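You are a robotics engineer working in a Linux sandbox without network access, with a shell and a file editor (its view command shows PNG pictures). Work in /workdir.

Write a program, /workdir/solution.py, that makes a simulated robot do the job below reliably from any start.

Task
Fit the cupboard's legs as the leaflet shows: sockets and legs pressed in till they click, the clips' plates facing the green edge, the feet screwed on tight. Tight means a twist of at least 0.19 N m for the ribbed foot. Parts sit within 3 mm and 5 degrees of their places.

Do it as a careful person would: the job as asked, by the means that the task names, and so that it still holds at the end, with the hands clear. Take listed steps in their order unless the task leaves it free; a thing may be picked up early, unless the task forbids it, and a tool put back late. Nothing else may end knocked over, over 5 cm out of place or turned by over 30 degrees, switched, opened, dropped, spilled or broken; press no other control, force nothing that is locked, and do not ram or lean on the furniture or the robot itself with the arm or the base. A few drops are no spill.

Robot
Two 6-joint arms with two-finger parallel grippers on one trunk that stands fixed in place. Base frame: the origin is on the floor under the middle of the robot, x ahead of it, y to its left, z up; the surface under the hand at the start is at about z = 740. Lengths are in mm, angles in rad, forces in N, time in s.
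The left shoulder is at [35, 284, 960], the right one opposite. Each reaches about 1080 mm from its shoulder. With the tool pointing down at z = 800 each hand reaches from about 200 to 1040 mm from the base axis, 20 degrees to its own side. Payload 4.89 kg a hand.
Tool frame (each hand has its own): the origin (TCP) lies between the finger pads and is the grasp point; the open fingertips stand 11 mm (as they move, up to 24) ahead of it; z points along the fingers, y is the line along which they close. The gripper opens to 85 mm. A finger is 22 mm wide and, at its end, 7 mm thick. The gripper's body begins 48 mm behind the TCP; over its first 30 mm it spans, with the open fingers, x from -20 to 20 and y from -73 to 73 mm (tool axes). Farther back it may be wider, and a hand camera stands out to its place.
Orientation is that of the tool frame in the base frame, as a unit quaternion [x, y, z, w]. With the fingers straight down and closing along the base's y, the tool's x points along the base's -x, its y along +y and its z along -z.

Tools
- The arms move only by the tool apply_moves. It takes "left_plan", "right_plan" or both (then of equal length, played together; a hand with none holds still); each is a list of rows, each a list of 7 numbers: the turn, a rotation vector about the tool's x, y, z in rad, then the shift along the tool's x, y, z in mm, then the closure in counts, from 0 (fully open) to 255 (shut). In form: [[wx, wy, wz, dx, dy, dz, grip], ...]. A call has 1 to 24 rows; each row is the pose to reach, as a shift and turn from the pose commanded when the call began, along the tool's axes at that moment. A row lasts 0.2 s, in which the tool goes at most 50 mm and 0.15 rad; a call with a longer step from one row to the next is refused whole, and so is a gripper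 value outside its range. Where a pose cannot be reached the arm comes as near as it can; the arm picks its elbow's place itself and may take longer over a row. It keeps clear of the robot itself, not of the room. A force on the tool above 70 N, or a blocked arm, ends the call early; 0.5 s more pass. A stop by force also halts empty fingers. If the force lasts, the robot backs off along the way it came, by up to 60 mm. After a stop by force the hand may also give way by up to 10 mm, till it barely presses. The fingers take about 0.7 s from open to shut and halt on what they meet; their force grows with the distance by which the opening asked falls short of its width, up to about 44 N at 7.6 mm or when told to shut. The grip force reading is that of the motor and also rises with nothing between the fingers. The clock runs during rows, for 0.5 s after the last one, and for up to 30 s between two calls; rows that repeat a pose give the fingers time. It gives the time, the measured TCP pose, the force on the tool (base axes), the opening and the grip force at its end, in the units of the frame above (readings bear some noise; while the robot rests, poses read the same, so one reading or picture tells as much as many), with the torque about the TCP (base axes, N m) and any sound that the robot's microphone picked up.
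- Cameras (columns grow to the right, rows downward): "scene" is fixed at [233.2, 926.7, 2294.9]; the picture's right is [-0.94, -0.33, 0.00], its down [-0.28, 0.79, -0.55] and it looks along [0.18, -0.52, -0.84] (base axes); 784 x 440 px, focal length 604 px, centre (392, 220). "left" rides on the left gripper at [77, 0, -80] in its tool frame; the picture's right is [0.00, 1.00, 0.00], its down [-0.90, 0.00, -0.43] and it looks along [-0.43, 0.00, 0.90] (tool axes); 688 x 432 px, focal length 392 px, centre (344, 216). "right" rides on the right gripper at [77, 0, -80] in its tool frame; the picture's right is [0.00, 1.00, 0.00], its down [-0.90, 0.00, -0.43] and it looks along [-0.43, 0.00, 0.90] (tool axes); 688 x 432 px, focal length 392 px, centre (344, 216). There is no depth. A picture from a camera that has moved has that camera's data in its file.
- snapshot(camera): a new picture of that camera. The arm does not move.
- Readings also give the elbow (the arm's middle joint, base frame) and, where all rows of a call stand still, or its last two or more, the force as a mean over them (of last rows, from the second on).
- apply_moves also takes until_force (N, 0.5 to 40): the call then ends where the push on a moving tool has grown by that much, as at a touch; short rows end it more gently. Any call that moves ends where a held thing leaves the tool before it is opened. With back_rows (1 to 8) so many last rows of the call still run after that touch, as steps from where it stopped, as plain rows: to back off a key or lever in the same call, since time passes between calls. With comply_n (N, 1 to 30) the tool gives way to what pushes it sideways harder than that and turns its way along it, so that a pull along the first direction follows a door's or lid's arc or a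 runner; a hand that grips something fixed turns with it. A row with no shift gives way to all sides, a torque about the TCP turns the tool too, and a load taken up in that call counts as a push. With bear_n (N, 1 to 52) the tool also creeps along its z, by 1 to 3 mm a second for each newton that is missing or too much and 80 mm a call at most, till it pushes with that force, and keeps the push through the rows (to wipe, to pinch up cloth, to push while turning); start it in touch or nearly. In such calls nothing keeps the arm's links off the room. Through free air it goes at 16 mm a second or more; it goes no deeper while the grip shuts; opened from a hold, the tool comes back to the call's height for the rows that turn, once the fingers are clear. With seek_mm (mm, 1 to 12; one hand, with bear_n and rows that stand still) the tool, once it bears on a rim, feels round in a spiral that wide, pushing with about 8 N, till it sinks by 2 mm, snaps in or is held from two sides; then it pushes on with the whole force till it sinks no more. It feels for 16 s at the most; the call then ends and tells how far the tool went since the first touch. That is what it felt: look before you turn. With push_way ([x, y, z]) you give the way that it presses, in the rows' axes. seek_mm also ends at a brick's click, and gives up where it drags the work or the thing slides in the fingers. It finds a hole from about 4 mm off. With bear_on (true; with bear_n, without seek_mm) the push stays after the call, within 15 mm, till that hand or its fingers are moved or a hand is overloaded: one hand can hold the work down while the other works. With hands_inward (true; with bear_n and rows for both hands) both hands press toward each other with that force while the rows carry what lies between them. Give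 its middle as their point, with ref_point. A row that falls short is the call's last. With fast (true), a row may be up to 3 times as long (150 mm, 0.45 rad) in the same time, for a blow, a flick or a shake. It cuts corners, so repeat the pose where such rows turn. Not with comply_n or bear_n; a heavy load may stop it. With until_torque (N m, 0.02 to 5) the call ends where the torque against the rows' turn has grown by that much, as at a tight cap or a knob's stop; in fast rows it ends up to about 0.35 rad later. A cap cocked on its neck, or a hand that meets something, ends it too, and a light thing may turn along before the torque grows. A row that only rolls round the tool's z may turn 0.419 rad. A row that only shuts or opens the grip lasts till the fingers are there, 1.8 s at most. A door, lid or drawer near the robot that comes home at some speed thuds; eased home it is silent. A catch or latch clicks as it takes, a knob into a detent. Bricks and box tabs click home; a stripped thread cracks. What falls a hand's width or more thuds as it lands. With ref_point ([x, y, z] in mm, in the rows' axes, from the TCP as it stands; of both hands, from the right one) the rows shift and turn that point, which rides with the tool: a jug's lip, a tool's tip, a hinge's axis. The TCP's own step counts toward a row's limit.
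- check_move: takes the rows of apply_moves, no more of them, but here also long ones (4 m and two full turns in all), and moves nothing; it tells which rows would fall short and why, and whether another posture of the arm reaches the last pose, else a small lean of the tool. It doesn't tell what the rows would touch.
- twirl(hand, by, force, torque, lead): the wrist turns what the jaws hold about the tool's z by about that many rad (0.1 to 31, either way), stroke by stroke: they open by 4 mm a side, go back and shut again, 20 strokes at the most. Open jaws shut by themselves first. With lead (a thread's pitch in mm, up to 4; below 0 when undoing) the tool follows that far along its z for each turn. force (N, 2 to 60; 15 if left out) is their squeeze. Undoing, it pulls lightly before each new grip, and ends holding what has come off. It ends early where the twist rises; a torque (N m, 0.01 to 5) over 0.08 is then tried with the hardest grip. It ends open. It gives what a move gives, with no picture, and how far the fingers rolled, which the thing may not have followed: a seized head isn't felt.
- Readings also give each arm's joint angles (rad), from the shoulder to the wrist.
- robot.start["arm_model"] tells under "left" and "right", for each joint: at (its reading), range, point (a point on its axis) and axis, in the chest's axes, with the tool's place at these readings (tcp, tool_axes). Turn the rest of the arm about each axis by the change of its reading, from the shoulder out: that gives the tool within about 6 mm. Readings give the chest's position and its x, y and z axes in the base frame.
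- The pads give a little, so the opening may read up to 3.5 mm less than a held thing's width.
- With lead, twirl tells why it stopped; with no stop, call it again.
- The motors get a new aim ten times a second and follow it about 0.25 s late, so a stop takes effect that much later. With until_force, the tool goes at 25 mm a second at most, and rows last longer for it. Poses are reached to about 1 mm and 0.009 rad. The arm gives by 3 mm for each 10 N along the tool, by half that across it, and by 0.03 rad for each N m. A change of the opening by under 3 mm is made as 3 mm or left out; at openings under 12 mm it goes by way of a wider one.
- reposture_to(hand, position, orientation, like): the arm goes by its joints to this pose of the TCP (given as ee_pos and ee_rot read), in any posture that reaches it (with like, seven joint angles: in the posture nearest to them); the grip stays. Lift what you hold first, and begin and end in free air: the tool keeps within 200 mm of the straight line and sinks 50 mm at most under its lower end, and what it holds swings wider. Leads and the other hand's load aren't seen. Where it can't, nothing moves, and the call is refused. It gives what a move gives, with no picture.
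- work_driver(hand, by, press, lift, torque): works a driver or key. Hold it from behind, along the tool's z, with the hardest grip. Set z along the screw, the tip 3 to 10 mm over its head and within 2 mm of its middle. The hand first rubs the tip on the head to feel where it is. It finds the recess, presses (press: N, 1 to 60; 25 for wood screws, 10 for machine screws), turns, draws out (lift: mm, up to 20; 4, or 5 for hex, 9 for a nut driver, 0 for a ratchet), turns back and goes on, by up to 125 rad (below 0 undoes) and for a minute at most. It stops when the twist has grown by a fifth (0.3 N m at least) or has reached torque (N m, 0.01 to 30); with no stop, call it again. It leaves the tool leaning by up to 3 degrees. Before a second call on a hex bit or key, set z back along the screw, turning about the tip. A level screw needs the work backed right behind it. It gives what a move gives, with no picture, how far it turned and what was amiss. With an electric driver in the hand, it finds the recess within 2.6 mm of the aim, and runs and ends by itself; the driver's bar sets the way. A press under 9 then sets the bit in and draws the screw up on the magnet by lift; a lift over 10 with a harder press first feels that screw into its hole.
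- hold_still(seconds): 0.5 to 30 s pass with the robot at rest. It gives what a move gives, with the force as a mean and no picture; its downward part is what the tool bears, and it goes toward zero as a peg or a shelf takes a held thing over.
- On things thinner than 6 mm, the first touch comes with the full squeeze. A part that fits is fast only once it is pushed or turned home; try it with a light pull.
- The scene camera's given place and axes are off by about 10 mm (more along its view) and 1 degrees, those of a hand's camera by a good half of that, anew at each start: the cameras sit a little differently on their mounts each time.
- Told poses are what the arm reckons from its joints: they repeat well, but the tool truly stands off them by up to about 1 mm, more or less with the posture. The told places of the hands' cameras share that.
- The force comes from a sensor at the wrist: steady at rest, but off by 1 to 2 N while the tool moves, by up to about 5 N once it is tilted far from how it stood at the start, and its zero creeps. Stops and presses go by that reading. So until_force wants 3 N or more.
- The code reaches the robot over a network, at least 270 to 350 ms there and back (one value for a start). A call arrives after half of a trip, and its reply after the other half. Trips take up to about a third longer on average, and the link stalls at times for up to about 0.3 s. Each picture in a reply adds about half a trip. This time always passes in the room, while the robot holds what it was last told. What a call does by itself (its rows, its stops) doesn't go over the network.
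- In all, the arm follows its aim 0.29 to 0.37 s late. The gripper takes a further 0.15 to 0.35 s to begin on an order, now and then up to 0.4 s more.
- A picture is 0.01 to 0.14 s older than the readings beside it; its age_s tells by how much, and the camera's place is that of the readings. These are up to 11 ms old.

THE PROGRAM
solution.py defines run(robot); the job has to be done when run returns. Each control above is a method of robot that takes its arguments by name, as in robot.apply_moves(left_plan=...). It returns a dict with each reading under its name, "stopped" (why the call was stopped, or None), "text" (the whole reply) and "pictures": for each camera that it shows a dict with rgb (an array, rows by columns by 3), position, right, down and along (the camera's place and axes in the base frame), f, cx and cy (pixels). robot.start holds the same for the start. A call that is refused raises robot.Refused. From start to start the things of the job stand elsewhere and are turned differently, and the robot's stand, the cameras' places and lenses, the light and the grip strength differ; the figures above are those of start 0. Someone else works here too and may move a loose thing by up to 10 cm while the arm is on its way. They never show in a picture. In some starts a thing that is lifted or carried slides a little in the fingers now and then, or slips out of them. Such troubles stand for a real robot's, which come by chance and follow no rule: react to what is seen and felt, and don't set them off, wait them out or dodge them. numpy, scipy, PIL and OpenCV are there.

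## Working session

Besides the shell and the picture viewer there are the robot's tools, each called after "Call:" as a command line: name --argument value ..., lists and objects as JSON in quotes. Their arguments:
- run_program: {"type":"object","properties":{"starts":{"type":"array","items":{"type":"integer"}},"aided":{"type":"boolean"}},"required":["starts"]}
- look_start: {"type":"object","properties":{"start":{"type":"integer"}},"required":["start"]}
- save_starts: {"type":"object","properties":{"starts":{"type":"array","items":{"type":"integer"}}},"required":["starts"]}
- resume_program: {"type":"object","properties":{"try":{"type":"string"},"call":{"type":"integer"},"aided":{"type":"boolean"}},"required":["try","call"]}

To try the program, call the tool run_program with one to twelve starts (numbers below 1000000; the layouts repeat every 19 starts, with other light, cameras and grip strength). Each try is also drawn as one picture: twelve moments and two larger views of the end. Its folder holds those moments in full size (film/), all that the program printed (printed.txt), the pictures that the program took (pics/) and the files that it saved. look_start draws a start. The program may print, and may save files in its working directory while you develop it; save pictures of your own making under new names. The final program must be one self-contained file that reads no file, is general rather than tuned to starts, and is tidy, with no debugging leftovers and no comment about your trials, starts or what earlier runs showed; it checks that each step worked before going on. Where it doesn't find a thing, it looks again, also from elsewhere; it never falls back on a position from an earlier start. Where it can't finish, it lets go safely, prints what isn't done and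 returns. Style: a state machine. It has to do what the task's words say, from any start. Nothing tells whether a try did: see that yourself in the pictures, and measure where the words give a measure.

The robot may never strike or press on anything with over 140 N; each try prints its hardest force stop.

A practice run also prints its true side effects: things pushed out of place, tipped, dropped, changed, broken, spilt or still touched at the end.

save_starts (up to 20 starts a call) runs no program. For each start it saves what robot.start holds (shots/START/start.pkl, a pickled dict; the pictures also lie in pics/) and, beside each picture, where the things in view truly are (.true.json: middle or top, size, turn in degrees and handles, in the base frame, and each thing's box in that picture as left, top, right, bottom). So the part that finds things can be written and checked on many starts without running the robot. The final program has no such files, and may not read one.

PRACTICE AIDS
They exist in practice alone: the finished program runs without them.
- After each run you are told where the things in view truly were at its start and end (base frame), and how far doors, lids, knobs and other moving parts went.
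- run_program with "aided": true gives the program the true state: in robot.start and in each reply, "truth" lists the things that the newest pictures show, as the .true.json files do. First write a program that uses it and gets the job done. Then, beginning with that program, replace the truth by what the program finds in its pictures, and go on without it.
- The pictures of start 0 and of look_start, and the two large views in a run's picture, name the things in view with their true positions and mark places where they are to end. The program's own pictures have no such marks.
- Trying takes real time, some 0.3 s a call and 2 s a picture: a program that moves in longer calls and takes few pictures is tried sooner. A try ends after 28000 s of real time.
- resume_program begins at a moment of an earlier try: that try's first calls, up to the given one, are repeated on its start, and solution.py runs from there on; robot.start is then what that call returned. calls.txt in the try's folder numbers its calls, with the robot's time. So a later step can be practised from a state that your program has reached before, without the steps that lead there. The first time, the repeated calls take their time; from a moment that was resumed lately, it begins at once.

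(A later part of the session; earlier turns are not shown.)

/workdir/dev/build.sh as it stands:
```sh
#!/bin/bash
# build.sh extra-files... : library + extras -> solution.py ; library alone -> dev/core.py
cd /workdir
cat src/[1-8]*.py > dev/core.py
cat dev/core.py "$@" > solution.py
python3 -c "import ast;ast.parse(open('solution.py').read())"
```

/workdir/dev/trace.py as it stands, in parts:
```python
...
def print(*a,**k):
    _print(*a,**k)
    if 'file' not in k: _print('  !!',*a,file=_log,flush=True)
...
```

Call:
run_program --starts '[64]' --aided true

```text
start 64: the program ran to its end; ended at 1457 s after 437 calls; force stops 0; side effects: none; picture: runs/045_start64/film.png
truly, at the start (base frame, mm): cupboard base middle [643.0, -41.0, 749.0], turned -89.0 degrees; orange plinth clip middle [824.0, 214.0, 750.0], turned -7.0 degrees; orange plinth clip middle [811.0, -322.0, 750.0], turned -64.0 degrees; leg socket middle [580.0, 198.0, 759.0], turned -108.0 degrees; grey leg middle [650.0, 346.0, 757.0], turned 124.0 degrees; ribbed foot middle [438.0, 19.0, 763.0], turned -91.0 degrees; leg socket middle [498.0, -310.0, 759.0], turned 75.0 degrees; grey leg middle [674.0, -504.0, 757.0], turned -128.0 degrees; ribbed foot middle [592.0, -291.0, 763.0], turned -104.0 degrees; leg socket middle [532.0, 292.0, 759.0], turned 147.0 degrees; grey leg middle [838.0, 81.0, 757.0], turned -84.0 degrees; ribbed foot middle [430.0, 135.0, 763.0], turned -72.0 degrees; leg socket middle [565.0, -399.0, 759.0], turned -12.0 degrees; grey leg middle [850.0, -458.0, 757.0], turned 89.0 degrees; ribbed foot middle [696.0, -343.0, 763.0], turned -119.0 degrees
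truly, at the end (base frame, mm): cupboard base middle [641.0, -41.0, 749.0], turned -89.0 degrees; orange plinth clip middle [563.0, 87.0, 796.0], turned -89.0 degrees; orange plinth clip middle [568.0, -173.0, 796.0], turned -89.0 degrees; leg socket middle [729.0, 90.0, 767.0], turned -89.0 degrees; grey leg middle [569.0, 88.0, 818.0], turned 167.0 degrees; ribbed foot middle [729.0, 90.0, 867.0], turned -94.0 degrees; leg socket middle [574.0, -172.0, 767.0], turned 91.0 degrees; grey leg middle [734.0, -170.0, 818.0], turned -172.0 degrees; ribbed foot middle [734.0, -170.0, 867.0], turned -92.0 degrees; leg socket middle [569.0, 88.0, 767.0], turned -179.0 degrees; grey leg middle [729.0, 90.0, 818.0], turned -149.0 degrees; ribbed foot middle [569.0, 88.0, 867.0], turned -76.0 degrees; leg socket middle [734.0, -170.0, 766.0], turned 1.0 degrees; grey leg middle [574.0, -172.0, 818.0], turned -164.0 degrees; ribbed foot middle [574.0, -172.0, 867.0], turned -115.0 degrees
carry: the right arm did not get where it was sent (stopped in row 7 (right hand): the held thing left the tool; the commanded pose is now the measured one)
all parts are fitted
```

```bash
cd /workdir && bash dev/build.sh && md5sum solution.py tmp/final_v4.py; f=$(ls -d runs/*_start64 | tail -1); echo $f; awk '/^\[/{s=$3} s=="PRESS"||s=="TIGHTEN"' $f/trace.txt | cut -c1-190 | head -150
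```

```text
eabcaaace705d08190522a8abb8fcbac  solution.py
eabcaaace705d08190522a8abb8fcbac  tmp/final_v4.py
runs/045_start64
[187s #55] PRESS right
       apply_moves [731.6  90.3 788.3] F [ 0.4 -0.5  0.7] tw 0.02 gap 50.5 []
       apply_moves [731.7  90.5 789.7] F [-2.  -2.8 12.3] tw 0.0 gap 42.9 []
       apply_moves [731.6  90.5 789.7] F [-4.4 -3.9 21.6] tw -0.02 gap 42.9 []
       apply_moves [731.8  90.6 789.4] F [-6.2 -5.6 29.6] tw 0.0 gap 42.9 []
       apply_moves [732.1  90.5 785.1] F [-6.9 -5.6 31.9] tw 0.08 gap 42.9 ['heard: snap']
[296s #99] PRESS right
       apply_moves [ 575.3 -172.5  784.9] F [0.7 0.2 1. ] tw 0.03 gap 50.5 []
       apply_moves [ 575.3 -172.1  786.7] F [ 0.3 -1.2  5.6] tw -0.02 gap 41.4 ['heard: snap']
       apply_moves [ 575.4 -172.1  786.6] F [-2.3 -1.9 15.2] tw -0.04 gap 41.4 []
[412s #142] PRESS right
       apply_moves [730.8  90.3 898.1] F [ 1.  -0.6  0.4] tw 0.02 gap 0.0 []
       apply_moves [731.   90.5 898. ] F [ 0.3 -0.7  8.9] tw 0.02 gap 0.0 []
       apply_moves [730.9  90.1 897.9] F [ 0.6 -0.5 18. ] tw 0.02 gap 0.0 []
       apply_moves [731.1  90.7 897.8] F [ 0.1 -1.1 26.5] tw 0.0 gap 0.0 []
       apply_moves [731.2  90.7 896.9] F [-2.  -2.2 34.4] tw 0.01 gap 0.0 ['heard: snap']
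[477s #169] PRESS right
       apply_moves [ 734.9 -169.6  898.3] F [ 0.8 -0.4  1.4] tw 0.0 gap 0.0 []
       apply_moves [ 734.9 -170.   898.1] F [ 0.9  0.1 10.1] tw 0.0 gap 0.0 []
       apply_moves [ 735.7 -169.5  898.1] F [-1.2 -0.5 20. ] tw 0.0 gap 0.0 []
       apply_moves [ 735.5 -169.3  897.9] F [-1.5 -0.7 29.7] tw 0.0 gap 0.0 []
       apply_moves [ 735.2 -169.4  897. ] F [-5.5 -0.8 38.3] tw 0.0 gap 0.0 ['heard: snap']
[543s #197] PRESS right
       apply_moves [ 575.1 -173.   899.2] F [1.2 0.6 1.9] tw 0.0 gap 0.0 []
       apply_moves [ 575.3 -172.3  899.2] F [ 1.1 -0.5 10.9] tw 0.01 gap 0.0 []
       apply_moves [ 575.7 -172.   899. ] F [ 0.4 -0.4 22.3] tw 0.0 gap 0.0 []
       apply_moves [ 576.2 -171.7  897.9] F [ 0.1 -0.6 30.9] tw 0.0 gap 0.0 []
       apply_moves [ 576.5 -172.   896.9] F [-0.7 -0.7 40.6] tw 0.01 gap 0.0 ['heard: snap']
[611s #225] PRESS left
       apply_moves [569.3  86.2 898.1] F [-0.5  0.3  0.7] tw 0.02 gap 0.0 []
       apply_moves [569.8  86.  897.9] F [-1.6  0.3 10.5] tw 0.02 gap 0.0 []
       apply_moves [569.7  85.9 898. ] F [-2.2  0.6 21.5] tw 0.01 gap 0.0 []
       apply_moves [569.7  86.1 896.8] F [-4.6  1.7 31.7] tw 0.02 gap 0.0 ['heard: snap']
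[864s #292] TIGHTEN right
       apply_moves [ 733.6 -170.1  893. ] F [ 1.1 -0.8  0.5] tw 0.01 gap 71.8 []
       apply_moves [ 733.6 -170.1  893.3] F [ 0.9 -0.6  1. ] tw 0.2 gap 55.5 []
       apply_moves [ 733.6 -170.1  893.2] F [ 1.  -0.8  0.7] tw 0.27 gap 55.5 []
       apply_moves [ 733.6 -170.1  893.2] F [ 1.3 -0.4  0.2] tw 0.29 gap 55.5 []
[1038s #328] TIGHTEN right
       apply_moves [569.   87.8 893.3] F [ 1.3 -0.3 -0.3] tw 0.01 gap 71.8 []
       apply_moves [569.2  87.6 893.7] F [ 1.4 -1.2  0.3] tw 0.24 gap 55.5 []
       apply_moves [569.2  87.6 893.6] F [ 1.5 -0.4  0.7] tw 0.29 gap 55.5 []
[1206s #363] TIGHTEN right
       apply_moves [728.8  90.  893.3] F [ 1.4 -0.1  0.8] tw 0.02 gap 72.6 []
       apply_moves [728.8  90.2 893.7] F [1.  0.  3.3] tw 0.22 gap 55.9 []
       apply_moves [728.8  90.2 893.7] F [0.4 0.8 3.6] tw 0.27 gap 55.9 []
       apply_moves [728.8  90.2 893.7] F [ 0.8 -0.4  2.9] tw 0.3 gap 55.9 []
[1398s #411] TIGHTEN right
       apply_moves [ 574.  -172.1  893.2] F [1.  0.6 0.2] tw 0.04 gap 72.6 []
       apply_moves [ 574.1 -172.3  893.6] F [1.4 0.  0.5] tw 0.21 gap 55.5 []
       apply_moves [ 574.1 -172.3  893.5] F [ 0.9 -0.2  0.9] tw 0.3 gap 55.5 []
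       apply_moves [ 574.1 -172.3  893.5] F [ 1.6 -0.6  0.4] tw 0.34 gap 55.5 []
```

```bash
cd /workdir && md5sum solution.py tmp/final_v4.py runs/043_start6[0-4]/solution.py runs/044_start6[5-9]/solution.py && python -c "import ast;ast.parse(open('solution.py').read());print('parses')" && echo "file/truth/debug use:" && (grep -n -E "\bopen\(|pickle|truth|imwrite|np\.(load|save)|TODO|start [0-9]+" solution.py || echo none) && grep -n "^import\|^from" solution.py && grep -n "print(" solution.py
```

```text
eabcaaace705d08190522a8abb8fcbac  solution.py
eabcaaace705d08190522a8abb8fcbac  tmp/final_v4.py
eabcaaace705d08190522a8abb8fcbac  runs/043_start60/solution.py
eabcaaace705d08190522a8abb8fcbac  runs/043_start61/solution.py
eabcaaace705d08190522a8abb8fcbac  runs/043_start62/solution.py
eabcaaace705d08190522a8abb8fcbac  runs/043_start63/solution.py
eabcaaace705d08190522a8abb8fcbac  runs/043_start64/solution.py
eabcaaace705d08190522a8abb8fcbac  runs/044_start65/solution.py
eabcaaace705d08190522a8abb8fcbac  runs/044_start66/solution.py
eabcaaace705d08190522a8abb8fcbac  runs/044_start67/solution.py
eabcaaace705d08190522a8abb8fcbac  runs/044_start68/solution.py
eabcaaace705d08190522a8abb8fcbac  runs/044_start69/solution.py
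parses
file/truth/debug use:
none
7:import copy
8:import itertools
9:import re
10:from dataclasses import dataclass
11:from enum import Enum, auto
13:import cv2
14:import numpy as np
15:from scipy.optimize import least_squares
16:from scipy.spatial.transform import Rotation
1148:    def mark_footprint(self):
1529:                print(f"{state.name.lower()}: {setback}")
1668:        bench.mark_footprint()
1675:            print(f"no {kind} can be found or taken")
1822:            print(f"the {self.slot.kind} stopped {height:.0f} mm short of its place")
1861:            print(f"a {slot.kind} does not go home")
1993:            print(f"finish: {setback}")
1995:        print("not done: " + ", ".join(left) if left else "all parts are fitted")
```

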